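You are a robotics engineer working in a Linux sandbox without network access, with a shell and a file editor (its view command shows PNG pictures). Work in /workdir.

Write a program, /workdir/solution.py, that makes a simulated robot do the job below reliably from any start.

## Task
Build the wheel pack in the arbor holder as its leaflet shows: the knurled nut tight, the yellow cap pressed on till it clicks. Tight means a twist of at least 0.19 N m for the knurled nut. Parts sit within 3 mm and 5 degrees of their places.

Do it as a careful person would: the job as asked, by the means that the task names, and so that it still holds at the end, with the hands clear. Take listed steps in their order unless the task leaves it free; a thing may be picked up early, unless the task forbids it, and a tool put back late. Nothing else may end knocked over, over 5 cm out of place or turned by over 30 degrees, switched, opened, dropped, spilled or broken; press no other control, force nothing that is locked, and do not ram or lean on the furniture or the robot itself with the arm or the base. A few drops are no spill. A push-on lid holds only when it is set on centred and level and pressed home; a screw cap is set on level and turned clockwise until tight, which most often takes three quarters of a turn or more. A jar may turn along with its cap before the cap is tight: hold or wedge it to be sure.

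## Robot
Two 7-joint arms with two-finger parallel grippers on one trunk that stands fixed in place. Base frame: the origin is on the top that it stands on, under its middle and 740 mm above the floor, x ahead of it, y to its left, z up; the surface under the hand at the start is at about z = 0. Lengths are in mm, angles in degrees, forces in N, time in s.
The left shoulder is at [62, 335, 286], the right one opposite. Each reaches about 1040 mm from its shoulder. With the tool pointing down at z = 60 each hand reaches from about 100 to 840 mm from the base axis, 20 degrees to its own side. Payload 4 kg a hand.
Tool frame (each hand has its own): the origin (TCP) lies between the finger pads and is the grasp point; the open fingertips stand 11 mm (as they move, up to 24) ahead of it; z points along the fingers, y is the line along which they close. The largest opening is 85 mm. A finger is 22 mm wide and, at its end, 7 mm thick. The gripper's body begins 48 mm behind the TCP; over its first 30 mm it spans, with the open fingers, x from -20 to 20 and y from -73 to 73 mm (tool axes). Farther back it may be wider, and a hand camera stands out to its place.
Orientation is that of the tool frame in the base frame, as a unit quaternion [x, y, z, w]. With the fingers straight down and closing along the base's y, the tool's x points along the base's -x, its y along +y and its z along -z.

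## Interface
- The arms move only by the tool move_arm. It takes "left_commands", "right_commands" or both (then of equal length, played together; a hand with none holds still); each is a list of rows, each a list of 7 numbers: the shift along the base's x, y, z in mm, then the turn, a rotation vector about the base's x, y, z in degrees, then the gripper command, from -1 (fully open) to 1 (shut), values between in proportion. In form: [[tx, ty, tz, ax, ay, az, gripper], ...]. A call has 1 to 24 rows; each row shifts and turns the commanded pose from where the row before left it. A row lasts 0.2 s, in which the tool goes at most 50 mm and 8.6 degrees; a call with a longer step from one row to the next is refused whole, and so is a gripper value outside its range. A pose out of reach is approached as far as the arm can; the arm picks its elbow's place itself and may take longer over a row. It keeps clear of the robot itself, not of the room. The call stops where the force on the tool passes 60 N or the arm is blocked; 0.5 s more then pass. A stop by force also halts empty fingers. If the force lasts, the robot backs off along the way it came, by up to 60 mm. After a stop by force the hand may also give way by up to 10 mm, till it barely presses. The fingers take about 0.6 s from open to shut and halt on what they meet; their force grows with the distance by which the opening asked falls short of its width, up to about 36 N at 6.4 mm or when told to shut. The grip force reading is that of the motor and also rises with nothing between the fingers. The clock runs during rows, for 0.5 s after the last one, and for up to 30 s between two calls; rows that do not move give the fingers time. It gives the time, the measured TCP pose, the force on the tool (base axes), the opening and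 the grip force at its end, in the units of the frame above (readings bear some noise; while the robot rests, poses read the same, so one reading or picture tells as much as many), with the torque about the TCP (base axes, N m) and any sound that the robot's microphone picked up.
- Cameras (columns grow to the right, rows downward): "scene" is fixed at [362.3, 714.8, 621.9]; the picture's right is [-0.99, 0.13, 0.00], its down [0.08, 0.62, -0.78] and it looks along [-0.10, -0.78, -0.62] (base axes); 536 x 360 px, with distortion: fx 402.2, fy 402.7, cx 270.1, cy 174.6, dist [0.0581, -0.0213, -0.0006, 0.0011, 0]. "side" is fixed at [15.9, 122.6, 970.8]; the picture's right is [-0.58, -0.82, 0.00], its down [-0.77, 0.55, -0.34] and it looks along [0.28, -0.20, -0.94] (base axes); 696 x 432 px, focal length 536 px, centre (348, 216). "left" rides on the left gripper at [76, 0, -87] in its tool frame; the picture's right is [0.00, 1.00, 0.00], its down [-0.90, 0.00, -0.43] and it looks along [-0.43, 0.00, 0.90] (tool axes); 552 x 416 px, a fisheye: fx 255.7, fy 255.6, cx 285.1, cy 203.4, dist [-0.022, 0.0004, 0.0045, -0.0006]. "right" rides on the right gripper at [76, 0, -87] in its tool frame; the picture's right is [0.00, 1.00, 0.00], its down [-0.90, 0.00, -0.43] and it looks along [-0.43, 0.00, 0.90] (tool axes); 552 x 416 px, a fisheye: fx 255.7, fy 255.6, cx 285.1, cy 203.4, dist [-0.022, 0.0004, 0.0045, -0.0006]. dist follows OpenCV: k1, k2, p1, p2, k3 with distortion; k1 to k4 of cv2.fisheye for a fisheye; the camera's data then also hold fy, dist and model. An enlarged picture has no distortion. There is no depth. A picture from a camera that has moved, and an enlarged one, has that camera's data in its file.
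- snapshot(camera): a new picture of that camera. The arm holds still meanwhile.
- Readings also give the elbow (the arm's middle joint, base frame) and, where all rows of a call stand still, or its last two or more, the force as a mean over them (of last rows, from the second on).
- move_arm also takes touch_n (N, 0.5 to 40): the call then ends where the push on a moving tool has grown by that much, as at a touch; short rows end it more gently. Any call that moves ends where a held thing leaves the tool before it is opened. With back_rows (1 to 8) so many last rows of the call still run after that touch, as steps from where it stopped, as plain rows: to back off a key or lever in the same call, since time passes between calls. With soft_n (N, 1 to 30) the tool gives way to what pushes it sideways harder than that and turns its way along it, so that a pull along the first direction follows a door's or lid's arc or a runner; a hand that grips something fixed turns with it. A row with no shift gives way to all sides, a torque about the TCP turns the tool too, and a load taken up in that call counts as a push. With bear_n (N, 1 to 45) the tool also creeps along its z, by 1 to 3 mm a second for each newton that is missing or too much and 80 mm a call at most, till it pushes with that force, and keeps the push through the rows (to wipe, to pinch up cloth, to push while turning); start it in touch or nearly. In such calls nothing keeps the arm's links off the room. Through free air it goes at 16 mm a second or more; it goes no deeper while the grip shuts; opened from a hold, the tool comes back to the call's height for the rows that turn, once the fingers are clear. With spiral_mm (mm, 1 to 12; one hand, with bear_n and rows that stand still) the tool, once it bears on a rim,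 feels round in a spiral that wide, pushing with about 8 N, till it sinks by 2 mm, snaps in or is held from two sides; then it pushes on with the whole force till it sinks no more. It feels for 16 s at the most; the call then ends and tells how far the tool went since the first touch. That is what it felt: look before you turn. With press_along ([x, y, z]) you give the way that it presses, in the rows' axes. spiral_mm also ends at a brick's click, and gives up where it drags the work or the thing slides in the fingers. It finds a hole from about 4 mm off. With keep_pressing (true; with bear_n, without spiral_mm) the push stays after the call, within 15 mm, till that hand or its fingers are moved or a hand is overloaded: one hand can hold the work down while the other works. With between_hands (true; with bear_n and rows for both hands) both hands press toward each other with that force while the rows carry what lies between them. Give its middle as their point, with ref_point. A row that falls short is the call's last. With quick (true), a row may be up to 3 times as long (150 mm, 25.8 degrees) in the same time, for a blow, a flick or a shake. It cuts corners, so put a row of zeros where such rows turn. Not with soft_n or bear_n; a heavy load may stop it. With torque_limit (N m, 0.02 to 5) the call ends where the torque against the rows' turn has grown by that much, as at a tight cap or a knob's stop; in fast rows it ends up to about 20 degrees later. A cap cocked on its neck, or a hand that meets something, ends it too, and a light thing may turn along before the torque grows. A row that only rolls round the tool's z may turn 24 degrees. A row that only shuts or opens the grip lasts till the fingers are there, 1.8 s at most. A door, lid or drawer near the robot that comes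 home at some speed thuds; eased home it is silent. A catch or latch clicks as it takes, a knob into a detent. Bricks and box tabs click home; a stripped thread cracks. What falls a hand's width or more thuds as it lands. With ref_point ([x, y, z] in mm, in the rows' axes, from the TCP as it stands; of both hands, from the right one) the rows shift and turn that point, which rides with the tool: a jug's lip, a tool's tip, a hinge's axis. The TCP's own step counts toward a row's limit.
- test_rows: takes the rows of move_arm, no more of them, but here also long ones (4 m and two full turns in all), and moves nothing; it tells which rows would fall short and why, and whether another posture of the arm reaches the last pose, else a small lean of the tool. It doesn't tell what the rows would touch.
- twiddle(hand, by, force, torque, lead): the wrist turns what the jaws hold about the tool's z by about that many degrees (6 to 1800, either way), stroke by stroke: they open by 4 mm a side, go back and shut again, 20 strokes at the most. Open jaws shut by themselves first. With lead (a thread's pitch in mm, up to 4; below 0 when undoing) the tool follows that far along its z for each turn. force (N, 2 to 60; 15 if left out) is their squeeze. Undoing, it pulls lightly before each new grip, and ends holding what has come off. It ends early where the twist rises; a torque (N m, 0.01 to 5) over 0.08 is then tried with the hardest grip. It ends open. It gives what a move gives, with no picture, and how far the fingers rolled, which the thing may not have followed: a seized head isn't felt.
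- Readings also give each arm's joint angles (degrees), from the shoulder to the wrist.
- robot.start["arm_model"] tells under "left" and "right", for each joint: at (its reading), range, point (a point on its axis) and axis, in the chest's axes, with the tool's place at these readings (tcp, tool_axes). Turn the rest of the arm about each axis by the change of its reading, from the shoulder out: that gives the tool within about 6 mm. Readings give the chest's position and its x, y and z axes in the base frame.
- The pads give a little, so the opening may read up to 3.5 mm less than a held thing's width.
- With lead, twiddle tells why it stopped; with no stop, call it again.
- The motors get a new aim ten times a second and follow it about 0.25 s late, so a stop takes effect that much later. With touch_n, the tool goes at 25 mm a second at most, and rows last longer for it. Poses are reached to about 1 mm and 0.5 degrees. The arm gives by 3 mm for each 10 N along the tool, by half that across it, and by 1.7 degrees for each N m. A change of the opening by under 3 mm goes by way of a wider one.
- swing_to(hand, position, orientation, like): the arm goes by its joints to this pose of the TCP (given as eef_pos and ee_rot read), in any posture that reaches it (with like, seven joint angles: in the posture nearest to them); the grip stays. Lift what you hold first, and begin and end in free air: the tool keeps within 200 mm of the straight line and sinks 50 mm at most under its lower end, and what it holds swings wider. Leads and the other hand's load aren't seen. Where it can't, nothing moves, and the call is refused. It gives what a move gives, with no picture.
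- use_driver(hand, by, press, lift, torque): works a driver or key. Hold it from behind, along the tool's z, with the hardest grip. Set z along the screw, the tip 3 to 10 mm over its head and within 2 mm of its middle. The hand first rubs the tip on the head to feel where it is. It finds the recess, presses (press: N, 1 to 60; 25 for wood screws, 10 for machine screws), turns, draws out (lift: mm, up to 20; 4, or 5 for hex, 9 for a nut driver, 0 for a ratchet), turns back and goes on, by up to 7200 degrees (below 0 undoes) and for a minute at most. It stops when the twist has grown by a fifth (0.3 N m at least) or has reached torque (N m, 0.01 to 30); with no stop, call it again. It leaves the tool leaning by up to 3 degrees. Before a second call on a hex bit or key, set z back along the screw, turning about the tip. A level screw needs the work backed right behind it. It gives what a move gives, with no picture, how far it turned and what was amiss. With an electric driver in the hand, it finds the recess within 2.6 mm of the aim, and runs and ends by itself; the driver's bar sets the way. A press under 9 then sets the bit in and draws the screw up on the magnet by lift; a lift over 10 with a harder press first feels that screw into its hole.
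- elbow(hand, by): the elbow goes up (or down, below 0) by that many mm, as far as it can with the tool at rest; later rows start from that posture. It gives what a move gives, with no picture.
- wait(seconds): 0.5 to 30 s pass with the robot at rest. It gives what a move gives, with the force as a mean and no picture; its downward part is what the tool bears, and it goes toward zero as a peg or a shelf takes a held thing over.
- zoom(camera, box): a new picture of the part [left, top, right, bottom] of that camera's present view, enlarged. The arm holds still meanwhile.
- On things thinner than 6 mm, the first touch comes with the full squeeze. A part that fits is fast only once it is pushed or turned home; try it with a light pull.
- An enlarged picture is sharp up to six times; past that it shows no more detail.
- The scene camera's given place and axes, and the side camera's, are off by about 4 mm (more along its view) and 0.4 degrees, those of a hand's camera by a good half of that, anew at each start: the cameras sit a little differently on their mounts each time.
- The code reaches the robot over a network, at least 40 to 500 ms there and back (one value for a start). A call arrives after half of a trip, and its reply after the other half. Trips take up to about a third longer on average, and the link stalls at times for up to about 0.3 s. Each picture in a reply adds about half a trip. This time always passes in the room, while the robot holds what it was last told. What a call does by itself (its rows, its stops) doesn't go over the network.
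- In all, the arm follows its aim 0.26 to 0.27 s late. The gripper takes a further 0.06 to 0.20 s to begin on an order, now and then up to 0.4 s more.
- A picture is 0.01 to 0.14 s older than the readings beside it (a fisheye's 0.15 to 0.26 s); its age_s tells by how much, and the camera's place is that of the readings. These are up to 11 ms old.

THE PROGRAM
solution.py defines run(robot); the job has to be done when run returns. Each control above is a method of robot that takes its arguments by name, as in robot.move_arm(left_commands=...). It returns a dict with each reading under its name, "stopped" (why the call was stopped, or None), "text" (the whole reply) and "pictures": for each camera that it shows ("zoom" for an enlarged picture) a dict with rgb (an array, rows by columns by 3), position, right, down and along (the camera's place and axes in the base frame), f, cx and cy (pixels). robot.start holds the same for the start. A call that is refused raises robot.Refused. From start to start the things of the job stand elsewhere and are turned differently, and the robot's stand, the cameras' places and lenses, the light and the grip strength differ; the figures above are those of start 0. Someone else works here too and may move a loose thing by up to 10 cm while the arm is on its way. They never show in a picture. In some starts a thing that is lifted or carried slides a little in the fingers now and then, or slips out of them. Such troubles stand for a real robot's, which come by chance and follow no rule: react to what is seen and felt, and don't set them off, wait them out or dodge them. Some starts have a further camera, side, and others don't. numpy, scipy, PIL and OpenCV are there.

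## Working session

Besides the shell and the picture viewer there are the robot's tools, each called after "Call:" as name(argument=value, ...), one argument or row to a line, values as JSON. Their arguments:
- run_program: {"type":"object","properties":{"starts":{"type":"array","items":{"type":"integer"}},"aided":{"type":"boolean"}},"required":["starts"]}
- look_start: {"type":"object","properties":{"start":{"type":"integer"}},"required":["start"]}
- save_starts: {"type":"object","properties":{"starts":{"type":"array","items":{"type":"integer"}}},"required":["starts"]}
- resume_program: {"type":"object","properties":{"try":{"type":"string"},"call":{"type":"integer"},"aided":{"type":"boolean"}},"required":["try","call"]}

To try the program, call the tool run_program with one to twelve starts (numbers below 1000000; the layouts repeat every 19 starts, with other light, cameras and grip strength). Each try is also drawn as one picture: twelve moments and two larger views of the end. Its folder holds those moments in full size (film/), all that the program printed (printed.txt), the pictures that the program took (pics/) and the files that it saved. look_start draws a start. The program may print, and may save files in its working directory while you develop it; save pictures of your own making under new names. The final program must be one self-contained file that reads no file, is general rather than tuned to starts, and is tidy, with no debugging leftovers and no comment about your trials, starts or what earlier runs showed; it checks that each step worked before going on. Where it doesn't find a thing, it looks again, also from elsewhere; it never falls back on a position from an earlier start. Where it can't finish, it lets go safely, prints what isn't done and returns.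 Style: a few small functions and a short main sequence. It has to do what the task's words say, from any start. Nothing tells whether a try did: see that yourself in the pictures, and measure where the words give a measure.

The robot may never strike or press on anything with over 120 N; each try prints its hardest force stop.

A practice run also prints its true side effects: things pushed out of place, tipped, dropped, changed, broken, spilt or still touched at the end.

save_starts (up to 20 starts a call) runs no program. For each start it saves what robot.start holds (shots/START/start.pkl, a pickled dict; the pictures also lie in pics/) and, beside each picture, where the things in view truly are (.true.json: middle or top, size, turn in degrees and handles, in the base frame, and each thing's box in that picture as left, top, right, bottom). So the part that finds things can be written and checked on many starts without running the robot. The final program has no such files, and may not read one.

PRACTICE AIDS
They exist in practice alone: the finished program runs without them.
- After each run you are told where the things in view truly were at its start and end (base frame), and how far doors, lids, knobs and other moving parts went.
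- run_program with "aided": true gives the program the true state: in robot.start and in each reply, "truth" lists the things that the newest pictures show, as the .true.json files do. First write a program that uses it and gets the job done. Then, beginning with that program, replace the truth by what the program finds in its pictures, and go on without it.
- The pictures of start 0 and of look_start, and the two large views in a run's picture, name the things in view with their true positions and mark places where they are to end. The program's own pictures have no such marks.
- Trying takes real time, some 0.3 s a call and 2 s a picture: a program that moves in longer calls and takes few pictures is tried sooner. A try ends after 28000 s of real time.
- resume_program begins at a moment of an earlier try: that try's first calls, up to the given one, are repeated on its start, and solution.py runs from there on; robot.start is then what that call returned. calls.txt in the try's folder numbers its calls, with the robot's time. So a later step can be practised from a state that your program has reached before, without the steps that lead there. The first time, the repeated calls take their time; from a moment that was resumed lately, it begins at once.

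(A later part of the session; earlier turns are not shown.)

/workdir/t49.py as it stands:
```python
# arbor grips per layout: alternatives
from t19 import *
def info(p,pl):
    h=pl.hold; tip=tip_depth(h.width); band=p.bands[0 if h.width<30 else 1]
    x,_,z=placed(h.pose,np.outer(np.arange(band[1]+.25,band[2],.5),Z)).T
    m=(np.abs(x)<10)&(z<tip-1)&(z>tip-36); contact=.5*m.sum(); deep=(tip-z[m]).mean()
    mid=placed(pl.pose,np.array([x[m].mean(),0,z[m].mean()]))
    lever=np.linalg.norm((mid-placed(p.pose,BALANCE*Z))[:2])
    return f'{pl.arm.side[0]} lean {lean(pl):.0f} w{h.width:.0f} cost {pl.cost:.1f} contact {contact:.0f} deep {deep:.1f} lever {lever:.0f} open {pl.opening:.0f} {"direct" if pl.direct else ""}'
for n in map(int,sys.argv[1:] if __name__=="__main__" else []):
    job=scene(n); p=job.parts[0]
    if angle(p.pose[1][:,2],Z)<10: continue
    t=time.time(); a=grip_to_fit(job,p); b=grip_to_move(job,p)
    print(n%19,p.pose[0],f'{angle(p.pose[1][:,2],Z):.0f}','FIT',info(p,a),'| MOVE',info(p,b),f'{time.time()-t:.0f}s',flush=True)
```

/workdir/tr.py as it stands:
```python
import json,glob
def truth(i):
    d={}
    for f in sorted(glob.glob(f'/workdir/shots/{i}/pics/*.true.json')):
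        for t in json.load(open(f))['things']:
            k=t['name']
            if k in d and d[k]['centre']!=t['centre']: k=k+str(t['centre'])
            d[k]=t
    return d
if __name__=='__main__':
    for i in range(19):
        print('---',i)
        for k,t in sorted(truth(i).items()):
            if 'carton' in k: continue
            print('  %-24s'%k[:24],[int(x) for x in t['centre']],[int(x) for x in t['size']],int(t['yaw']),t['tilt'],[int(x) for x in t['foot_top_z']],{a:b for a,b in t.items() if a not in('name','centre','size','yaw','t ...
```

```bash
cd /workdir && cat src/60_plan* && cat t19.py && cat t51.py
```

```text
# ---------------------------------------------------------------- planning

WALL, BACK, SHELF = -525, 375, (250, 370)  # the work place, from the holder: right wall, back wall, shelf's edge and height
GAPS = ((10, 3, 0), (6, 2.5, 1), (4, 2, 3), (2, 1.5, 7))  # room beside the hand, room under it, and what so little costs
HOVER, OVER_KIT, OVER_ARBOR = 40.0, 150.0, 240.0
GIRTH = 52  # of the arm's links
UNDERSIDE = GIRTH * np.array([-Z] + [unit(heading(azimuth) - down * Z) for azimuth in range(0, 360, 45) for down in (0, 1)])


def grown(heights, gap):
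    return cv2.dilate(heights, cv2.getStructuringElement(cv2.MORPH_ELLIPSE, (2 * (gap // CELL) + 1,) * 2))


class Room:
    """What the arms have to keep clear of: the heights of the things on the bench, the walls and the shelf."""

    def __init__(self, heights, holder):
        self.heights, self.holder = heights, holder
        self.near = [grown(heights, gap) + under for gap, under, _ in GAPS]
        self.far = grown(heights, 20)

    @cached_property
    def free_spots(self):
        """A few places near the holder at which the bench is clear the farthest around."""
        off = CELLS - self.holder[0]
        free = np.minimum(CELL * ndimage.distance_transform_edt(self.heights == 0), 110) - np.linalg.norm(off, axis=-1) / 20
        free[(CELLS[..., 0] < 190) | (off[..., 0] > 110) | (np.abs(off[..., 1]) > 380) | (np.linalg.norm(off, axis=-1) < 110)] = -np.inf
        best = (free == ndimage.maximum_filter(free, 31)) & (free > 0)
        return CELLS[best][np.argsort(-free[best])[:5]]

    def crowding(self, points):
        """The cost of the little room that there is around these points."""
        cells = cell_of(points)
        return next((cost for heights, (_, _, cost) in zip(self.near, GAPS) if (heights[cells] < points[:, 2]).all()), np.inf)

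    def arm_space(self, arm, joints):
        """How far the arm and its hand stay from the two walls, the shelf, the parked arm and the things on the bench."""
        elbow, wrist, pose = arm.chain(joints)
        links = np.vstack([np.linspace(elbow, wrist, 6), np.linspace(wrist, pose[0], 6)[:3]])
        points = np.vstack([links, placed(pose, hand_skin(OPEN)[::13])])
        girth = GIRTH * (np.arange(len(points)) < len(links))
        x, y, z = (points - self.holder[0]).T
        parked = np.linalg.norm((points - arm.shoulder * [0.5, -1, 0])[:, :2], axis=1) - 95 + 999 * (z < 200)
        under = links[:, None] + UNDERSIDE
        over = (under[..., 2] - self.near[0][cell_of(under)]).min()
        return np.r_[(np.array([y - WALL, BACK - x, np.maximum(SHELF[0] - x, SHELF[1] - z), parked]) - girth).min(1), over]

    def headroom(self, pose, load):
        points = placed(pose, load)
        return (points[:, 2] - self.far[cell_of(points)]).min()


def joint_margin(joints):
    return np.minimum(joints - JOINT_RANGES[:, 0], JOINT_RANGES[:, 1] - joints).min()


def strain(room, arm, poses):
    """The cost of the arm's postures on a straight way through these poses."""
    joints = [arm.solve(pose) for pose in poses]
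    if any(q is None for q in joints) or np.abs(np.diff(joints, axis=0)).max(initial=0) > 45:
        return np.inf
    margin = min(min(joint_margin(q), abs(q[5]) - 5) for q in joints)
    space = min(room.arm_space(arm, q).min() for q in (joints[0], joints[-1])) if margin > 5 else 0
    if space < 12:
        return np.inf
    return 0.1 * max(25 - margin, 0) + 0.05 * max(40 - space, 0) + 0.01 * abs(joints[0][4]) + 0.02 * max(55 - joints[0][3], 0)


def raised(pose, hold=None):
    """The pose, lifted till the hand and what it holds pass over all that stands on the bench."""
    level = OVER_KIT if hold and hold.part.shape is ARBOR else OVER_ARBOR
    lowest = placed(pose, hold.load(7) if hold else hand_skin(40)[::7])[:, 2].min()
    return shifted(pose, Z * max(level - lowest, 0))


def column(low, hold=None):
    """Poses on the way straight up from this one."""
    return [shifted(low, k * (raised(low, hold)[0] - low[0])) for k in (0, 1 / 3, 2 / 3, 1)]


def stopovers(arm, goal):
    """Postures by which a way may lead: near both its ends, and over the middle of the bench."""
    shifts = [(0, 0, 50), (0, 0, 100), (-90, 0, 0), (-90, 0, 70), (-180, 0, 30), (-40, 120, 30), (-40, -120, 30)]
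    near = [arm.solve(shifted(pose, by)) for pose in (arm.pose, goal) for by in shifts]
    hubs = [arm.solve((np.array([x, 0, z]) + y * arm.outward, tool(0))) for x, y, z in product((300, 200), (100, 250), (330, 420))]
    hubs = [np.r_[hub[:6], end[6]] for hub in hubs for end in (arm.joints, arm.solve(goal))]
    return [joints for joints in near + hubs if joints is not None and joint_margin(joints) > 0]


def steps(start, end, size):
    return np.linspace(start, end, 2 + int(np.abs((end - start) / size).max()))[1:]


def route(room, arm, goal, refused):
    """The shortest free way to the pose, as a list of postures. It takes none of the legs that the robot has refused."""
    load = arm.load()[::3]

    def clearance(joints):
        return np.r_[room.arm_space(arm, joints), room.headroom(arm.chain(joints)[2], load)]

    @lru_cache(maxsize=None)
    def free(a, b):
        return (all(np.abs(postures[[a, b]] - leg).max() > 8 for leg in refused)
                and all((clearance(joints) > needed).all() for joints in steps(postures[a], postures[b], 4)))

    ends = [arm.joints, arm.solve(goal)]
    needed = np.minimum(np.min([clearance(joints) for joints in ends], 0) - 8, 20)
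    postures = np.array(ends + [joints for joints in stopovers(arm, goal) if (clearance(joints) > needed).all()])
    lengths = np.linalg.norm((postures[:, None] - postures) * [1, 1, 1, 1, 0.5, 0.5, 0.3], axis=-1) + 25
    while True:
        toward, way = dijkstra(lengths.T, indices=1, return_predecessors=True)[1], [0]
        if toward[0] < 0:
            raise Failed(f"the {arm.side} arm finds no free way")
        while way[-1] != 1:
            way.append(toward[way[-1]])
        blocked = next((leg for leg in zip(way, way[1:]) if not free(*leg)), None)
        if blocked is None:
            return postures[way]
        lengths[blocked] = np.inf


def travel(room, arm, goal):
    """Swings the arm through free air to the pose."""
    if arm.solve(goal) is None:
        raise Failed(f"the {arm.side} arm does not reach that far")
    refused = []
    while len(refused) < 6:
        way = route(room, arm, goal, refused)
        legs = [(joints, end) for start, end in zip(way, way[1:]) for joints in steps(start, end, np.array([65] * 6 + [170]))]
        for k, (joints, end) in enumerate(legs, 1):
            if not arm.swing(joints, goal if k == len(legs) else arm.chain(joints)[2]):
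                refused.append([arm.joints, end])
                break
        else:
            return
    raise Failed(f"the {arm.side} arm finds no way that it can go")


# offline planner test on data/scene_N.pkl
from sol import *
import pickle,time,sys,types
from tr import truth
np.set_printoptions(suppress=True,precision=1,linewidth=200)
TN={'arbor':'wheel arbor','wide wheel':'wide grinding wheel','narrow wheel':'narrow grinding wheel','cup wheel':'cup grinding wheel','yellow cap':'thread cap'}
def scene(n):
    S=pickle.load(open(f'data/scene_{n}.pkl','rb')); st=pickle.load(open(f'shots/{n%19}/start.pkl','rb'))
    job=Job(types.SimpleNamespace(start=st)); job.holder=S['holder']; job.ground=job.heights=S['H'].astype(np.float32); T=truth(n%19)
    for a in job.arms: a.holder=job.holder
    for p,pose in zip(job.parts,S['poses']):
        t=T.get(TN.get(p.name,p.name)); p.pose=pose
        if t and p.name!='arbor' and (pose is None or np.linalg.norm(pose[0]-t['centre'])>9): p.pose=np.array(t['centre'],float),turn(Y,t['tilt'])
        if p.name=='arbor' and t['tilt']==0: p.pose=pose[0],turn(Z,t['yaw'])
    return job
def lean(pl): return np.degrees(np.arctan2(pl.hold.pose[1][0,2],-pl.hold.pose[1][2,2]))
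def aside(job,p,pl):
    c,low=setting_down(job.room(p),pl.arm,pl.hold); p.pose=compose(low,pl.hold.pose); return f'{p.name[:3]} MOVE {pl.arm.side[0]}{lean(pl):.0f} w{pl.hold.width:.0f} c{pl.cost:.0f} to {angle(p.pose[1][:,2],Z):.0f} -> '
if __name__=='__main__':
  for n in map(int,sys.argv[1:]):
    job=scene(n); o=f'{n%19:2d} '; t0=time.time(); tm=0
    for p in job.parts:
        for q in job.parts[2:] if len(job.stack)<2 else []:
            if walled_in(job,q): pl=grip_to_move(job,q); o+=aside(job,q,pl) if pl else q.name+' STUCK '
        for k in range(3):
            t=time.time(); pl=grip_to_fit(job,p); tm=max(tm,time.time()-t)
            if pl is None: o+=f'{p.name[:3]} NONE | '; break
            c,low=fitting(job.room(p,*job.stack),job.stack,pl.arm,pl.hold)
            if pl.direct:
                o+=f'{p.name[:3]} {pl.arm.side[0]}{lean(pl):.0f} c{pl.cost:.0f} f{compose(low,pl.hold.pose)[0][2]-p.seat:.0f} | '; job.arms.sort(key=lambda a:a is not pl.arm); break
            o+=aside(job,p,pl)
        p.pose=on_holder(job.arms[0],p,0); p.fitted=True
    print(o,f'{time.time()-t0:.0f}s max {tm:.0f}s',flush=True)
# arbor plan from live states with noise
from rp import *
import t19,sys,time
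from t49 import info
def live(run,call):
    R=Run(run); st=R.state(call); s0=pickle.load(open(f"shots/{int(run.split('start')[1])%19}/start.pkl",'rb'))
    job=Job(types.SimpleNamespace(start=s0)); job.holder=st['holder']; job.heights=st['heights'].astype(np.float32); job.ground=st['ground'].astype(np.float32)
    for p,(pose,f,l,t) in zip(job.parts,st['parts']): p.pose,p.fitted,p.loose=pose,f,l
    for a in job.arms: a.holder=job.holder
    return job
if __name__=='__main__':
  rng=np.random.default_rng(0); run,call=sys.argv[1].split(':'); job=live(run,int(call)); p=job.parts[0]; p0=p.pose
  for k in range(4):
    p.pose=(p0[0]+rng.normal(size=3)*[1.5,1.5,.7]*(k>0),p0[1]); t=time.time(); a=grip_to_fit(job,p); print(run,p.pose[0],info(p,a),f'{time.time()-t:.0f}s',flush=True)
```

```bash
cd /workdir && cat src/10_head.py src/20_shapes.py src/45_bench.py src/50_arm.py
```

```text
"""Builds the wheel pack: arbor into its holder, spacers and wheels onto it, nut tight, cap pressed on.

Lengths are in mm and angles in degrees. A pose is a pair (point, 3 x 3 matrix of axes) in the base frame.
"""
from contextlib import suppress
from copy import copy
from dataclasses import dataclass, field, replace
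from functools import cached_property, lru_cache
from itertools import product

import cv2
import numpy as np
from scipy import ndimage
from scipy.optimize import least_squares
from scipy.sparse.csgraph import dijkstra
from scipy.spatial.transform import Rotation

X, Y, Z = np.eye(3)


class Failed(Exception):
    """A step did not work."""


class Refused(Failed):
    """The robot did not take a call."""


# ---------------------------------------------------------------- geometry

def unit(v):
    return np.asarray(v, float) / np.linalg.norm(v, axis=-1, keepdims=True)


def turn(axis, degrees):
    return cv2.Rodrigues(np.radians(degrees) * np.asarray(axis, float))[0]


def turn_vector(matrix):
    return Rotation.from_matrix(matrix).as_rotvec(degrees=True)


def angle(a, b):
    return np.degrees(np.arccos(np.clip(unit(a) @ unit(b), -1, 1)))


def heading(degrees):
    return np.array([np.cos(np.radians(degrees)), np.sin(np.radians(degrees)), 0])


def frame(z, x=(1, 0.01, 0.02)):
    """Axes with the given z, and x as near to the given one as can be."""
    z = unit(z)
    x = unit(x - z * (z @ x) + 1e-9 * np.array([1, 2, 0]))
    return np.array([x, [z[1] * x[2] - z[2] * x[1], z[2] * x[0] - z[0] * x[2], z[0] * x[1] - z[1] * x[0]], z]).T


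def placed(pose, points):
    return pose[0] + points @ pose[1].T


def compose(outer, inner):
    return placed(outer, inner[0]), outer[1] @ inner[1]


def inverse(pose):
    return -pose[0] @ pose[1], pose[1].T


def shifted(pose, by):
    return pose[0] + by, pose[1]


def flipped(pose):
    return pose[0], pose[1] * [1, -1, -1]


def lattice(*axes):
    return np.stack(np.meshgrid(*axes, indexing="ij"), -1).astype(float)


# ---------------------------------------------------------------- the parts' shapes

def line_samples(segments, step=2.0):
    """Points along straight edges, with the edges' directions."""
    points, tangents = [], []
    for a, b in np.asarray(segments, float):
        n = max(1, int(np.linalg.norm(b - a) / step))
        points.append(a + np.outer((np.arange(n) + 0.5) / n, b - a))
        tangents.append(np.tile(unit(b - a), (n, 1)))
    return np.vstack(points), np.vstack(tangents)


def circle_samples(radius, z, step=2.0):
    n = int(2 * np.pi * radius / step)
    out = np.array([heading(a) for a in (np.arange(n) + 0.5) * 360 / n])
    return radius * out + z * Z, np.cross(Z, out)


def joined(samples):
    return tuple(np.vstack(column) for column in zip(*samples))


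def outline(corners, z):
    corners = [(x, y, z) for x, y in corners]
    return list(zip(corners, corners[1:] + corners[:1]))


def rectangle(x, y, z):
    return outline([(x, y), (-x, y), (-x, -y), (x, -y)], z)


def unhidden(points, eye, inside):
    """Which of the points the eye sees past the solid that inside() describes."""
    steps = np.arange(1.5, 60, 2.5)[:, None, None]
    return ~inside(points + steps * unit(eye - points)).any(0)


class Turned:
    """A solid of revolution about z, given by the corners (radius, z) of its section.

    Marks are lines on its surface. Smooth corners show only where they form the outline, plain ones never.
    """

    def __init__(self, section, marks=(), smooth=(), plain=()):
        self.section = np.array(section, float)
        self.radius, self.low, self.high = self.section[:, 0].max(), self.section[:, 1].min(), self.section[:, 1].max()
        self.symmetric = {(r, -z) for r, z in section} == set(section)  # whether it looks the same either way up
        self.circles = joined([circle_samples(*c) for c in section + list(marks) if c[0] > 0 and c not in plain and c not in smooth])
        self.smooth = [self.section[[k - 1, k, k + 1]] for k, c in enumerate(section) if c in smooth]
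        self.sides = [(a, b) for a, b in zip(section, section[1:] + section[:1])
                      if abs(a[1] - b[1]) > 2 and a[0] > 0 and a not in plain and b not in plain]
        self.solid = np.zeros((int(4 * (self.high - self.low)) + 9, int(4 * self.radius) + 9), np.uint8)
        cv2.fillPoly(self.solid, [np.int32(np.round(4 * (self.section - [0, self.low - 1])))], 1)
        self.solid = cv2.erode(self.solid, np.ones((3, 3)))

    def inside(self, p):
        row = np.clip(4 * (p[..., 2] - self.low + 1) + 0.5, 0, self.solid.shape[0] - 1)
        column = np.minimum(4 * np.hypot(p[..., 0], p[..., 1]) + 0.5, self.solid.shape[1] - 1)
        return self.solid[row.astype(int), column.astype(int)] > 0

    @lru_cache(maxsize=700)
    def seen_from(self, polar, distance):
        """The creases and outlines that show to an eye in the xz plane."""
        eye = distance * turn(Y, polar)[:, 2]
        samples = [self.circles]
        for corners in self.smooth:
            points, tangents = circle_samples(*corners[1])
            facing = [((eye - points) * (dz * np.cross(tangents, Z) - dr * Z)).sum(1) for dr, dz in np.diff(corners, axis=0)]
            samples.append((points[facing[0] * facing[1] < 0], tangents[facing[0] * facing[1] < 0]))
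        for (r0, z0), (r1, z1) in self.sides:
            cosine = (r0 + (eye[2] - z0) * (r1 - r0) / (z1 - z0)) / max(eye[0], 1e-6)
            if abs(cosine) < 1:
                for sign in (1, -1):
                    out = heading(sign * np.degrees(np.arccos(cosine)))
                    samples.append(line_samples([(r0 * out + z0 * Z, r1 * out + z1 * Z)], 1.5))
        points, tangents = joined(samples)
        shown = unhidden(points, eye, self.inside)
        return points[shown], tangents[shown]

    def edges(self, pose, eye):
        centre, axis = pose[0], pose[1][:, 2]
        axes, distance = frame(axis, eye - centre), np.linalg.norm(eye - centre)
        points, tangents = self.seen_from(2 * round(angle(axis, eye - centre) / 2), 1.1 ** round(np.log(distance) / 0.0953))
        return centre + points @ axes.T, tangents @ axes.T

    def depth(self, axis):
        """How far the lowest point lies under the origin."""
        return (self.section[:, 0] * np.hypot(axis[0], axis[1]) - self.section[:, 1] * axis[2]).max()

    @cached_property
    def skin(self):
        """Points all over the surface."""
        ends = np.c_[self.section[:, 0], 0 * self.section[:, 0], self.section[:, 1]]
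        section = np.vstack([ends, line_samples(list(zip(ends, np.roll(ends, -1, 0))))[0]])
        return np.vstack([circle_samples(r, z, 1.5)[0] for r, _, z in section if r > 1])


class Wire:
    """A solid given by its edges and by a test for the points that it hides."""

    def __init__(self, samples, inside):
        (self.points, self.tangents), self.inside = joined(samples), inside

    def edges(self, pose, eye):
        centre, axes = pose
        shown = unhidden(self.points, (eye - centre) @ axes, self.inside)
        return centre + self.points[shown] @ axes.T, self.tangents[shown] @ axes.T


def ring(radius, height, bore=10.25, hub=None):
    h = height / 2
    upper = [(bore, h - 1), (bore + 1, h), (radius - 0.6, h), (radius, h - 0.6)]
    return Turned(upper + [(r, -z) for r, z in upper[::-1]], marks=[(hub, h), (hub, -h)] if hub else [])


def in_foot(p):
    x, y = np.abs(p[..., 0]), np.abs(p[..., 1])
    return ((np.maximum(x, y) < 14.6) & (x + y < 25.6) & (np.abs(p[..., 2] + 21) < 14.6)) | ARBOR.inside(p)


def in_holder(p):
    out = np.abs(p[..., :2]).max(-1)
    return (out > 16.9) & (out < BLOCK - 0.4) & (p[..., 2] < SOCKET_TOP - 0.4)


# The arbor's origin is the middle of its flange, the holder's lies on the bench, the others' is their middle.
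FLANGE, BALANCE, SHOULDER, TIP = 6.0, 23.0, 115.0, 148.0
PLATE, BLOCK, SOCKET_TOP, BOARD, PEDESTAL = (45, 55), 27.0, 52.0, 12.0, 24.0
SHOULDER_TOP, ARBOR_TOP = SOCKET_TOP + FLANGE + SHOULDER, SOCKET_TOP + FLANGE + TIP
ARBOR = Turned([(0, -36), (14.5, -36), (14.5, -6), (23.5, -6), (24, -5.5), (24, 5.5), (23.5, 6), (9.9, 6), (9.9, 113.8),
                (8.5, 115.2), (5.8, 115.2), (5.8, 146), (4.8, 148), (0, 148)], smooth=[(23.5, -6), (23.5, 6)], plain=[(14.5, -36), (14.5, -6)])
OCTAGON = [(15, 11), (11, 15), (-11, 15), (-15, 11), (-15, -11), (-11, -15), (11, -15), (15, -11)]
SCREWS = [np.array([x, y, 0]) for x in (-33, 33) for y in (-43, 43)]
HOLDER = Wire([line_samples(rectangle(r, r, SOCKET_TOP - z)) for r, z in ((BLOCK, 0), (16.85, 0), (15.35, 1.5))]
              + [(at + p, t) for at in SCREWS for p, t in (circle_samples(5.85, 14.5, 1.5), circle_samples(3.05, 14.9, 1.5))],
              in_holder)
CUP = Turned([(10.25, -13), (10.25, -8), (22.5, -8), (33.3, 6.7), (33.5, 14), (37.5, 14), (37.5, 6.6), (25, -14), (11.25, -14)])
CAP = Turned([(0, 9), (7.2, 9), (9.3, 6.4), (9.5, -8.2), (9, -9), (7.6, -9), (6.2, -8), (6.2, 4), (0, 4)],
             marks=[(9.4, 1.7)], smooth=[(9.3, 6.4), (9.5, -8.2), (7.6, -9)])


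@dataclass(eq=False)
class Part:
    name: str
    shape: Turned
    colour: str
    bands: list  # radius, lower and upper end of each cylinder on which the fingers may press, the best first
    seat: float  # the height of its origin in the finished pack
    mouth: float = SHOULDER_TOP  # the height at which its lower end meets what guides it
    loose: float = 0  # how far over its seat it rests till it is screwed or pressed home
    reversible: bool = True  # whether it may go on either way up
    pose: tuple = None  # None while it is in a hand, or lost
    last: np.ndarray = None  # where it was lost
    fitted: bool = False
    tried: list = field(default_factory=list)  # the plans by which it has been picked
    missed: list = field(default_factory=list)  # the places at which it was not, on a closer look

    def lose(self, place=None):
        self.pose, self.last = None, place

    def covers(self, point):
        points = np.vstack([self.shape.skin[::9], 0.4 * self.shape.skin[::9]])
        return np.linalg.norm((placed(self.pose, points) - point)[:, :2], axis=1).min() < 4.5


def kit():
    """The parts in the leaflet's order."""
    def plain(name, colour, radius, height, floor, hub=None):
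        return Part(name, ring(radius, height, hub=hub), colour, [(radius, -height / 2, height / 2)], floor + height / 2)

    return [Part("arbor", ARBOR, "black", [(9.9, FLANGE, SHOULDER), (24, -FLANGE, FLANGE)], 58, SOCKET_TOP, reversible=False),
            plain("blue spacer", "blue", 16, 15, 64),
            plain("wide wheel", "orange", 30, 12, 79, hub=22.5),
            plain("black spacer", "black", 16, 24, 91),
            plain("narrow wheel", "green", 25, 8, 115, hub=17.5),
            plain("red spacer", "red", 16, 18, 123),
            Part("cup wheel", CUP, "grey", [(37.5, 6, 14)], 155, reversible=False),
            plain("brass bush", "brass", 16, 28, 147),
            Part("knurled nut", ring(17, 16, bore=6.1), "grey", [(17, -8, 8)], 184, ARBOR_TOP, loose=10, reversible=False),
            Part("yellow cap", CAP, "yellow", [(9.5, -8.5, 6)], 204, ARBOR_TOP, loose=1, reversible=False)]


# ---------------------------------------------------------------- what stands in the way

LEAFLET = 210  # half its width
BOARD_BUMPS = (  # pegs, socket and pedestals of the two boards: x, y, half width, height
    [(-35, 3, 8, 17), (45, 3, 8, 17), (-35, -81, 8, 17), (45, -81, 8, 17), (45, 83, 5, 17), (-35, 83, 22, 26)],
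    [(-35, 0, 10, 29), (35, -81, 10, 29), (30, 79, 10, 29), (-45, -83, 5, 17)])


def cell_of(points):
    index = np.clip((points[..., :2] - CELLS[0, 0, :2]) / CELL + 0.5, 0, np.array(CELLS.shape[:2]) - 1).astype(int)
    return index[..., 0], index[..., 1]


def block(pose, x, y, half, height):
    """The heights of an upright block that stands at (x, y) in the pose's frame."""
    return height * (np.abs(((CELLS - pose[0]) @ pose[1])[..., :2] - (x, y)) <= half).all(-1)


def rectangles(views, colour):
    """Poses and half sizes of the boards of that colour."""
    mask = np.uint8(mosaic(views, [view.mask(colour) for view in views], CELLS + BOARD * Z) > 0.5)
    mask = cv2.morphologyEx(cv2.morphologyEx(mask, cv2.MORPH_OPEN, np.ones((5, 5))), cv2.MORPH_CLOSE, np.ones((17, 17)))
    for contour in cv2.findContours(mask, cv2.RETR_EXTERNAL, cv2.CHAIN_APPROX_NONE)[0]:
        if cv2.contourArea(contour) > 9000 / CELL ** 2:
            middle, size, yaw = cv2.minAreaRect(np.float32(CELLS[contour[:, 0, 1], contour[:, 0, 0], :2]))
            yield (np.r_[middle, 0], turn(Z, yaw + 90 * (size[0] > size[1]))), np.sort(size) / 2 + 1


def board_heights(views, pose):
    """Tells the two wooden boards, and which way round they lie, by their pegs."""
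    def shape(bumps):
        tops = [(np.array([x, y, 0]), line_samples(rectangle(r, r, z)) if r > 20 else circle_samples(r, z)) for x, y, r, z in bumps]
        return Wire([(at + p, t) for at, (p, t) in tops], lambda p: p[..., 2] < 0)

    near = showing(views, pose[0], 6)
    choices = [(bumps, (pose[0], pose[1] @ turn(Z, yaw))) for bumps in BOARD_BUMPS for yaw in (0, 180)]
    bumps, pose = max(choices, key=lambda choice: support(near, shape(choice[0]), choice[1], 2.5))
    return np.max([block(pose, 0, 0, (80, 125), BOARD)] + [block(pose, x, y, r + 1, z) for x, y, r, z in bumps], 0)


def kit_heights(views, pose, half):
    """The neighbouring job's board: what stands on it is carved out by where the views see past it."""
    heights = block(pose, 0, 0, half, BOARD)
    board, bench = [view.mask("beige") for view in views], [view.mask("beige") | view.mask("grey") for view in views]
    cells = CELLS[heights > 0][None]
    solid, top = True, BOARD
    for z in range(18, 130, 4):
        solid = solid & (mosaic(views, board if z < 40 else bench, cells + z * Z)[0] < 0.15)
        top = np.where(solid, z + 4, top)
    heights[heights > 0] = top
    return heights


def best_edge(worth, yaw):
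    sums = ndimage.uniform_filter1d(worth[cell_of(CELLS @ turn(Z, yaw).T)], 2 * LEAFLET // CELL, 1, mode="constant")
    return sums.max(), yaw, sums.argmax()


def leaflet_heights(views, holder):
    """The leaflets lean back from their lower edges, which show as long steps from the grey bench to white paper."""
    light = mosaic(views, [view.hsv[..., 2] * (view.hsv[..., 1] < 0.15) for view in views], CELLS + 2 * Z)
    seen = mosaic(views, [np.ones(view.size[::-1], bool) for view in views], CELLS) > 0.5
    paper, bench = (np.roll(ndimage.uniform_filter(light, 3), shift, 0) for shift in (-3, 4))
    sheet = np.roll(ndimage.uniform_filter(np.float32(light > 1.2), (21, 3)), -12, 0) > 0.55
    step = sheet & (paper > 1.2) & (paper > 1.3 * bench) & (bench > 0.4) & (CELLS[..., 0] > holder[0][0] + 90)
    worth = np.where(step, 1.0, -0.5) * ndimage.binary_erosion(seen, iterations=10)
    heights = np.zeros(light.shape)
    while True:
        score, yaw, index = max(best_edge(worth, yaw) for yaw in np.arange(-15, 15.1, 0.5))
        if score < 0.1:
            return heights
        local = CELLS @ turn(Z, yaw) - CELLS.reshape(-1, 3)[index]
        beside = np.abs(local[..., 1]) < LEAFLET + 3
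        heights = np.maximum(heights, beside * np.clip(1.45 * (local[..., 0] + 4), 0, 270))
        worth[beside] = -0.5


def stray_heights(views, explained):
    """What else shows in brass or blue: fittings, with the bar that carries them, and hoses that lie about."""
    stray = mosaic(views, [view.mask("brass") | view.mask("blue") for view in views], CELLS + 35 * Z) > 0.5
    stray = ndimage.binary_opening(stray & ~ndimage.binary_dilation(explained, iterations=15))
    return 60 * ndimage.binary_dilation(stray, np.ones((3, 3)), iterations=12)


def fixed_heights(holder):
    """The holder, the robot's trunk and the arms' feet."""
    base = (0 * Z, np.eye(3))
    return np.max([block(holder, 0, 0, PLATE, BOARD), block(holder, 0, 0, BLOCK + 1, SOCKET_TOP), block(base, 0, 0, 50, 120),
                   block(base, 0, 0, (88, 28), 120), block(base, -60, 0, (85, 30), 2000)]
                  + [block(holder, x, y, 6, 15) for x, y, _ in SCREWS]
                  + [340 * (np.linalg.norm(CELLS - (60, y, 0), axis=-1) < 60) for y in (-330, 330)], 0)


def part_heights(parts):
    heights = np.zeros(CELLS.shape[:2], np.float32)
    for part in parts:
        points = placed(part.pose, part.shape.skin)
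        np.maximum.at(heights, cell_of(points), points[:, 2])
    return heights


def ground_heights(views, holder):
    """The heights of the fixtures, the leaflets and the wooden boards."""
    boards = [board_heights(views, pose) for pose, _ in rectangles(views, "wood")]
    return np.max([fixed_heights(holder), leaflet_heights(views, holder)] + boards, 0)


def bench_heights(views, ground, parts):
    """The heights of all that stands on the bench, but for the parts."""
    under_parts = ndimage.binary_dilation(part_heights(parts) > 0, iterations=3)
    kits = [kit_heights(views, pose, half) for pose, half in rectangles(views, "beige")]
    heights = np.max([ground] + [np.where(under_parts, np.minimum(heights, BOARD), heights) for heights in kits], 0)
    return np.maximum(heights, stray_heights(views, under_parts | (heights > BOARD))).astype(np.float32)


# ---------------------------------------------------------------- the arms

UPPER_ARM, FOREARM, HAND = 420.8, 314.3, 309.5
JOINT_RANGES = np.array([(-175, 175), (-126, 126), (-175, 175), (2, 145), (-175, 175), (-117, 117), (-175, 175)])
JOINT_SIGNS = {"left": np.array([-1, 1, 1, 1, 1, 1, 1]), "right": np.array([1, 1, -1, 1, -1, 1, -1])}
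CAMERA, PALM, OPEN = np.array([75.6, 0, -87.3]), -48.0, 85.0
SWEEP = circle_samples(TIP + 5, 0, 6)[0] @ turn(X, 90)


def tool(azimuth, lean=0):
    """The axes of a tool that points down, its camera to that azimuth, and then leans so that the camera rises."""
    return turn(Z, azimuth - 180) @ turn(Y, 180 + lean)


def tip_depth(width):
    """How far the fingertips stand ahead of the TCP at this opening."""
    return np.sqrt(57 ** 2 - (width / 2 - 5.5) ** 2) - 32.4


def hand_boxes(width):
    """The hand at this opening as boxes, each with its ranges of x, |y| and z."""
    inner, tip = width / 2, tip_depth(width)
    return np.array([[(-11, 11), (inner, inner + 7), (tip - 6, tip)],
                     [(-11, 11), (inner, inner + 13), (tip - 40, tip - 6)],
                     [(-20, 20), (inner, inner + 34), (PALM, tip - 39)],
                     [(-21, 21), (inner, 66), (PALM, -34)],
                     [(-22, 22), (0, max(66, inner + 33)), (-100, PALM)],
                     [(-59, 100), (0, 21), (-121, -82)],
                     [(30, 82), (0, 48), (-167, -140)],
                     [(-40, 40), (0, 40), (-260, -100)]])


@lru_cache(maxsize=100)
def hand_skin(width):
    """Points all over the hand at this opening."""
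    points = []
    for k, box in enumerate(hand_boxes(width)):
        step = 4 if k < 2 else 10
        grid = lattice(*(np.linspace(a, b, 2 + int((b - a) / step)) for a, b in box)).reshape(-1, 3)
        points.append(grid[np.isclose(grid[..., None], box).any((1, 2))])
    points = np.vstack(points)
    return np.vstack([points, points * [1, -1, 1]])


def in_hand(points, width, margin):
    """Whether any of the points (tool frame) lies in the hand. The margin does not apply toward the pads."""
    boxes = hand_boxes(width) + [(-margin, margin), (0, margin), (-margin, margin)]
    boxes[:4, 1, 0] += 0.5
    points = np.c_[points[:, 0], np.abs(points[:, 1]), points[:, 2]][:, None]
    return ((points >= boxes[..., 0]) & (points <= boxes[..., 1])).all(-1).any()


@dataclass(eq=False)
class Hold:
    """A part between the fingers: its pose in the tool frame, and its width where they press."""
    part: Part
    pose: tuple
    width: float

    @property
    def release(self):
        """The opening at which the fingers are clear of it."""
        return min(max(self.width + 8, 32), OPEN)

    @property
    def hinged(self):
        """Whether the part may swing between the pads, as the arbor does when it is held by its flange."""
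        return self.part.shape is ARBOR and self.width > 40

    def load(self, every=1):
        """Points all over the hand and the part, and all round as far as that may swing (tool frame)."""
        points = [hand_skin(self.width)[::every], placed(self.pose, self.part.shape.skin[::5 * every])]
        return np.vstack(points + [self.pose[0] + SWEEP] * self.hinged)


def white_of(picture):
    pixels = picture["rgb"][::4, ::4].reshape(-1, 3).astype(float)
    grey = pixels[(np.ptp(pixels, axis=1) < 0.25 * pixels.max(1)) & (pixels.max(1) > 60)]
    return np.median(grey / grey[:, 1:2], 0)


class Arm:
    """One arm with its hand and camera."""

    def __init__(self, robot, side):
        self.robot, self.side, self.reading = robot, side, robot.start
        self.outward = Y if side == "left" else -Y
        self.shoulder = np.array([60, 0, 285.8]) + 330 * self.outward
        self.lens = robot.start["pictures"][side]
        self.camera = CAMERA, self.pose[1].T @ camera_of(self.lens)[1]
        self.white, self.mount = white_of(self.lens), np.zeros(6)
        self.offset, self.pictures = 0 * Z, 0  # the mean gap between the camera's told place and the readings'
        self.opening = OPEN
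        self.holder = None  # the holder's pose as this arm measures it
        self.hold = None
        self.clicked = False

    def read(self, name):
        return np.array(self.reading[f"{self.side}_{name}"], float)

    @property
    def pose(self):
        return self.read("eef_pos"), Rotation.from_quat(self.read("ee_rot")).as_matrix()

    @property
    def joints(self):
        return self.read("joint angles") * JOINT_SIGNS[self.side]

    @property
    def slipped(self):
        """Whether the fingers stand at another width than that of the part which they should hold."""
        return self.hold is not None and abs(self.read("grip_width") + 1 - self.hold.width) > 3

    def solve(self, pose):
        """The joint angles for this pose with the elbow up, or None."""
        reach = pose[0] - HAND * pose[1][:, 2] - self.shoulder
        d = np.linalg.norm(reach)
        if not 250 < d < 730:
            return None
        q1 = np.degrees(np.arctan2(reach[1], reach[0]))
        q2 = np.degrees(np.arccos(reach[2] / d) - np.arccos((UPPER_ARM ** 2 + d * d - FOREARM ** 2) / (2 * UPPER_ARM * d)))
        q4 = np.degrees(np.arccos((d * d - UPPER_ARM ** 2 - FOREARM ** 2) / (2 * UPPER_ARM * FOREARM)))
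        m = (turn(Z, q1) @ turn(Y, q2 + q4)).T @ pose[1]
        wrist = np.degrees([np.arctan2(m[1, 2], m[0, 2]), np.arccos(np.clip(m[2, 2], -1, 1)), np.arctan2(-m[2, 1], m[2, 0])])
        if abs(wrist[0]) > 115:
            wrist = (wrist * [1, -1, 1] + [360, 180, 360]) % 360 - 180
        return np.r_[q1, q2, 0, q4, wrist]

    def chain(self, joints):
        """The elbow, the wrist and the tool's pose at these joint angles."""
        upper = turn(Z, joints[0]) @ turn(Y, joints[1])
        fore = upper @ turn(Z, joints[2]) @ turn(Y, joints[3])
        hand = fore @ turn(Z, joints[4]) @ turn(Y, joints[5]) @ turn(Z, joints[6] + 180)
        elbow = self.shoulder + UPPER_ARM * upper[:, 2]
        wrist = elbow + FOREARM * fore[:, 2]
        return elbow, wrist, (wrist + HAND * hand[:, 2], hand)

    def call(self, control, **arguments):
        """Calls one of the robot's controls for this hand. Gives why it stopped, if it did."""
        if control not in ("move_arm", "wait"):
            arguments["hand"] = self.side
        try:
            self.reading = getattr(self.robot, control)(**arguments)
        except self.robot.Refused as refusal:
            raise Refused(f"{control} was refused: {refusal}")
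        self.clicked |= any(f"heard: {sound}" in self.reading["text"] for sound in ("snap", "click"))
        if self.slipped:
            raise Failed(f"the {self.hold.part.name} slipped")
        return self.reading["stopped"]

    def play(self, rows, **options):
        """Plays rows of shifts and turns with the grip as it is."""
        grip = float(np.clip(1 - 2 * self.opening / OPEN, -1, 1))
        return self.call("move_arm", **{f"{self.side}_commands": [[*map(float, row), grip] for row in rows]}, **options)

    def move(self, pose, step=30.0, **options):
        """Goes straight to the pose. Gives why it stopped, if it did."""
        while True:
            now = self.pose
            way = np.r_[pose[0] - now[0], turn_vector(pose[1] @ now[1].T)]
            count = int(max(np.linalg.norm(way[:3]) / step, np.linalg.norm(way[3:]) / 6)) + 1
            stopped = self.play([way / count] * min(count, 24), **options)
            if stopped or count <= 24 or np.linalg.norm(self.pose[0] - now[0]) < 1:
                return stopped

    def settle(self, pose, **options):
        """Goes to the pose, and corrects what is left over."""
        for _ in range(3):
            stopped = self.move(pose, **options)
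            if stopped or (np.linalg.norm(self.pose[0] - pose[0]) < 1.1 and np.linalg.norm(turn_vector(pose[1] @ self.pose[1].T)) < 0.7):
                return stopped

    def grip(self, opening):
        self.opening = min(opening, OPEN)
        self.play([np.zeros(6)] * 3)

    def swing(self, joints, pose):
        """Goes by the joints to the pose. Gives whether the robot found a way."""
        try:
            stopped = self.call("swing_to", position=pose[0].tolist(), orientation=Rotation.from_matrix(pose[1]).as_quat().tolist(),
                                like=(joints * JOINT_SIGNS[self.side]).tolist())
        except Refused:
            return False
        if stopped:
            raise Failed(f"the {self.side} arm was stopped on its way")
        return True

    def view(self, point, radius):
        """An enlarged picture of what lies within the radius around the point."""
        self.call("wait", seconds=0.5)
        x, y, z = placed(inverse(compose(self.pose, self.camera)), point)
        off = np.hypot(x, y) + 1e-6
        half = min(self.lens["f"] * np.arctan(radius / np.hypot(off, z)), 200)
        middle = self.lens["f"] * np.arctan2(off, z) * np.array([x, y]) / off + (self.lens["cx"], self.lens["cy"])
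        middle = np.clip(middle, half + 1, np.array(self.lens["rgb"].shape[1::-1]) - half - 1)
        view = View(self.robot.zoom(camera=self.side, box=np.r_[middle - half, middle + half].tolist())["pictures"]["zoom"], self)
        self.pictures += 1
        self.offset = self.offset + (view.given[0] - placed(self.pose, CAMERA)) / self.pictures
        return view

    def load(self):
        """Points all over the hand and the part in it (tool frame)."""
        return self.hold.load() if self.hold else hand_skin(self.opening)
```

```bash
cd /workdir; cat t49.py; cat t46.py; ls runs | tail -40
```

```text
# arbor grips per layout: alternatives
from t19 import *
def info(p,pl):
    h=pl.hold; tip=tip_depth(h.width); band=p.bands[0 if h.width<30 else 1]
    x,_,z=placed(h.pose,np.outer(np.arange(band[1]+.25,band[2],.5),Z)).T
    m=(np.abs(x)<10)&(z<tip-1)&(z>tip-36); contact=.5*m.sum(); deep=(tip-z[m]).mean()
    mid=placed(pl.pose,np.array([x[m].mean(),0,z[m].mean()]))
    lever=np.linalg.norm((mid-placed(p.pose,BALANCE*Z))[:2])
    return f'{pl.arm.side[0]} lean {lean(pl):.0f} w{h.width:.0f} cost {pl.cost:.1f} contact {contact:.0f} deep {deep:.1f} lever {lever:.0f} open {pl.opening:.0f} {"direct" if pl.direct else ""}'
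for n in map(int,sys.argv[1:] if __name__=="__main__" else []):
    job=scene(n); p=job.parts[0]
    if angle(p.pose[1][:,2],Z)<10: continue
    t=time.time(); a=grip_to_fit(job,p); b=grip_to_move(job,p)
    print(n%19,p.pose[0],f'{angle(p.pose[1][:,2],Z):.0f}','FIT',info(p,a),'| MOVE',info(p,b),f'{time.time()-t:.0f}s',flush=True)
# offline: drop part k somewhere, see whether the planner gets it to the holder.  t46.py first last [part index]
from t19 import *
from scipy.optimize import minimize
def settle(job,p,xy,axes):
    H=np.maximum(job.heights,part_heights(q for q in job.known if q is not p)); skin=p.shape.skin[::3]
    com=(BALANCE if p.shape is ARBOR else -2.5 if p.shape is CUP else 0)*Z
    def pose(x):
        a=turn([x[0],x[1],0],1)@axes; pts=np.r_[xy[:2],0]+(skin-com)@a.T; z=(H[cell_of(pts)]-pts[:,2]).max(); return np.r_[xy[:2],z]-a@com,a,z
    x=np.zeros(2); z=pose(x)[2]
    for step in (4,2,1,.4):
        for _ in range(60):
            c=[x+step*heading(h)[:2] for h in range(0,360,30)]; zs=[pose(k)[2] for k in c]
            if min(zs)>=z-1e-3: break
            x,z=c[int(np.argmin(zs))],min(zs)
    c,a,z=pose(x); pts=placed((c,a),skin); g=H[cell_of(pts)]; touch=pts[:,2]-g<0.6
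    return (c,a),g[touch].max(),g[touch].min()
def noisy(rng,pose): return pose[0]+rng.normal(0,.45,3),turn(rng.normal(0,.6,3),1)@pose[1]
def case(i,k=None):
    rng=np.random.default_rng(i); n=rng.choice([19,21,22,23]+list(range(25,38))); k=i%10 if k is None else k; job=scene(n); p=job.parts[k]
    for q in job.parts[:k]: q.pose=on_holder(job.arms[0],q,0); q.fitted=True
    home=p.pose[0] if rng.random()<.6 else job.holder[0]
    for _ in range(200):
        xy=home+rng.normal(0,75,3); axes=Rotation.random(random_state=rng).as_matrix()
        if 20<p.shape.radius and p.shape is not ARBOR: axes=turn(rng.normal(0,20,3),1)@turn(Y,180*(rng.random()<.5))
        pose,hi,lo=settle(job,p,xy,axes)
        if hi<30 and (hi<13 or hi-lo>5) and job.heights[cell_of(xy)]<30 and part_heights(q for q in job.known if q is not p)[cell_of(xy)]==0: break
    p.pose=pose; return rng,n,job,p,hi,lo
def chain(rng,job,p):
    o=''
    for _ in range(5):
        true=p.pose; p.pose=noisy(rng,true); pl=grip_to_fit(job,p)
        if pl is None: p.pose=true; return o+'NONE'
        p.tried.append(pl)
        if pl.direct: return o+f'fit {pl.arm.side[0]}{lean(pl):.0f} c{pl.cost:.0f}'
        o+=aside(job,p,pl); p.pose=settle(job,p,placed(p.pose,(BALANCE if p.shape is ARBOR else 0)*Z),p.pose[1])[0]; o+=f'({angle(p.pose[1][:,2],Z):.0f}) '
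    return o+'LOOP'
if __name__=='__main__':
  for i in eval(sys.argv[1]):
    rng,n,job,p,hi,lo=case(i,int(sys.argv[2]) if len(sys.argv)>2 else None); t=time.time()
    o=f'{i:3d} L{n%19:<2d} {p.name:13s} at {p.pose[0].round()} off {(p.pose[0]-job.holder[0])[:2].round()} tilt {angle(p.pose[1][:,2],Z):.0f} on {lo:.0f}/{hi:.0f}: '
    print(o+chain(rng,job,p),f'{time.time()-t:.0f}s',flush=True)
019_start19
019_start21
019_start22
019_start32
020_start42
020_start44
020_start45
020_start46
021_start49
021_start50
021_start54
021_start65
022_start39
022_start43
022_start56
022_start73
023_start38
023_start40
023_start41
023_start47
023_start48
023_start52
023_start53
023_start55
024_start57
024_start58
024_start59
024_start60
024_start61
024_start62
024_start63
024_start64
024_start66
024_start72
025_start76
025_start82
025_start83
025_start89
025_start91
025_start93
```

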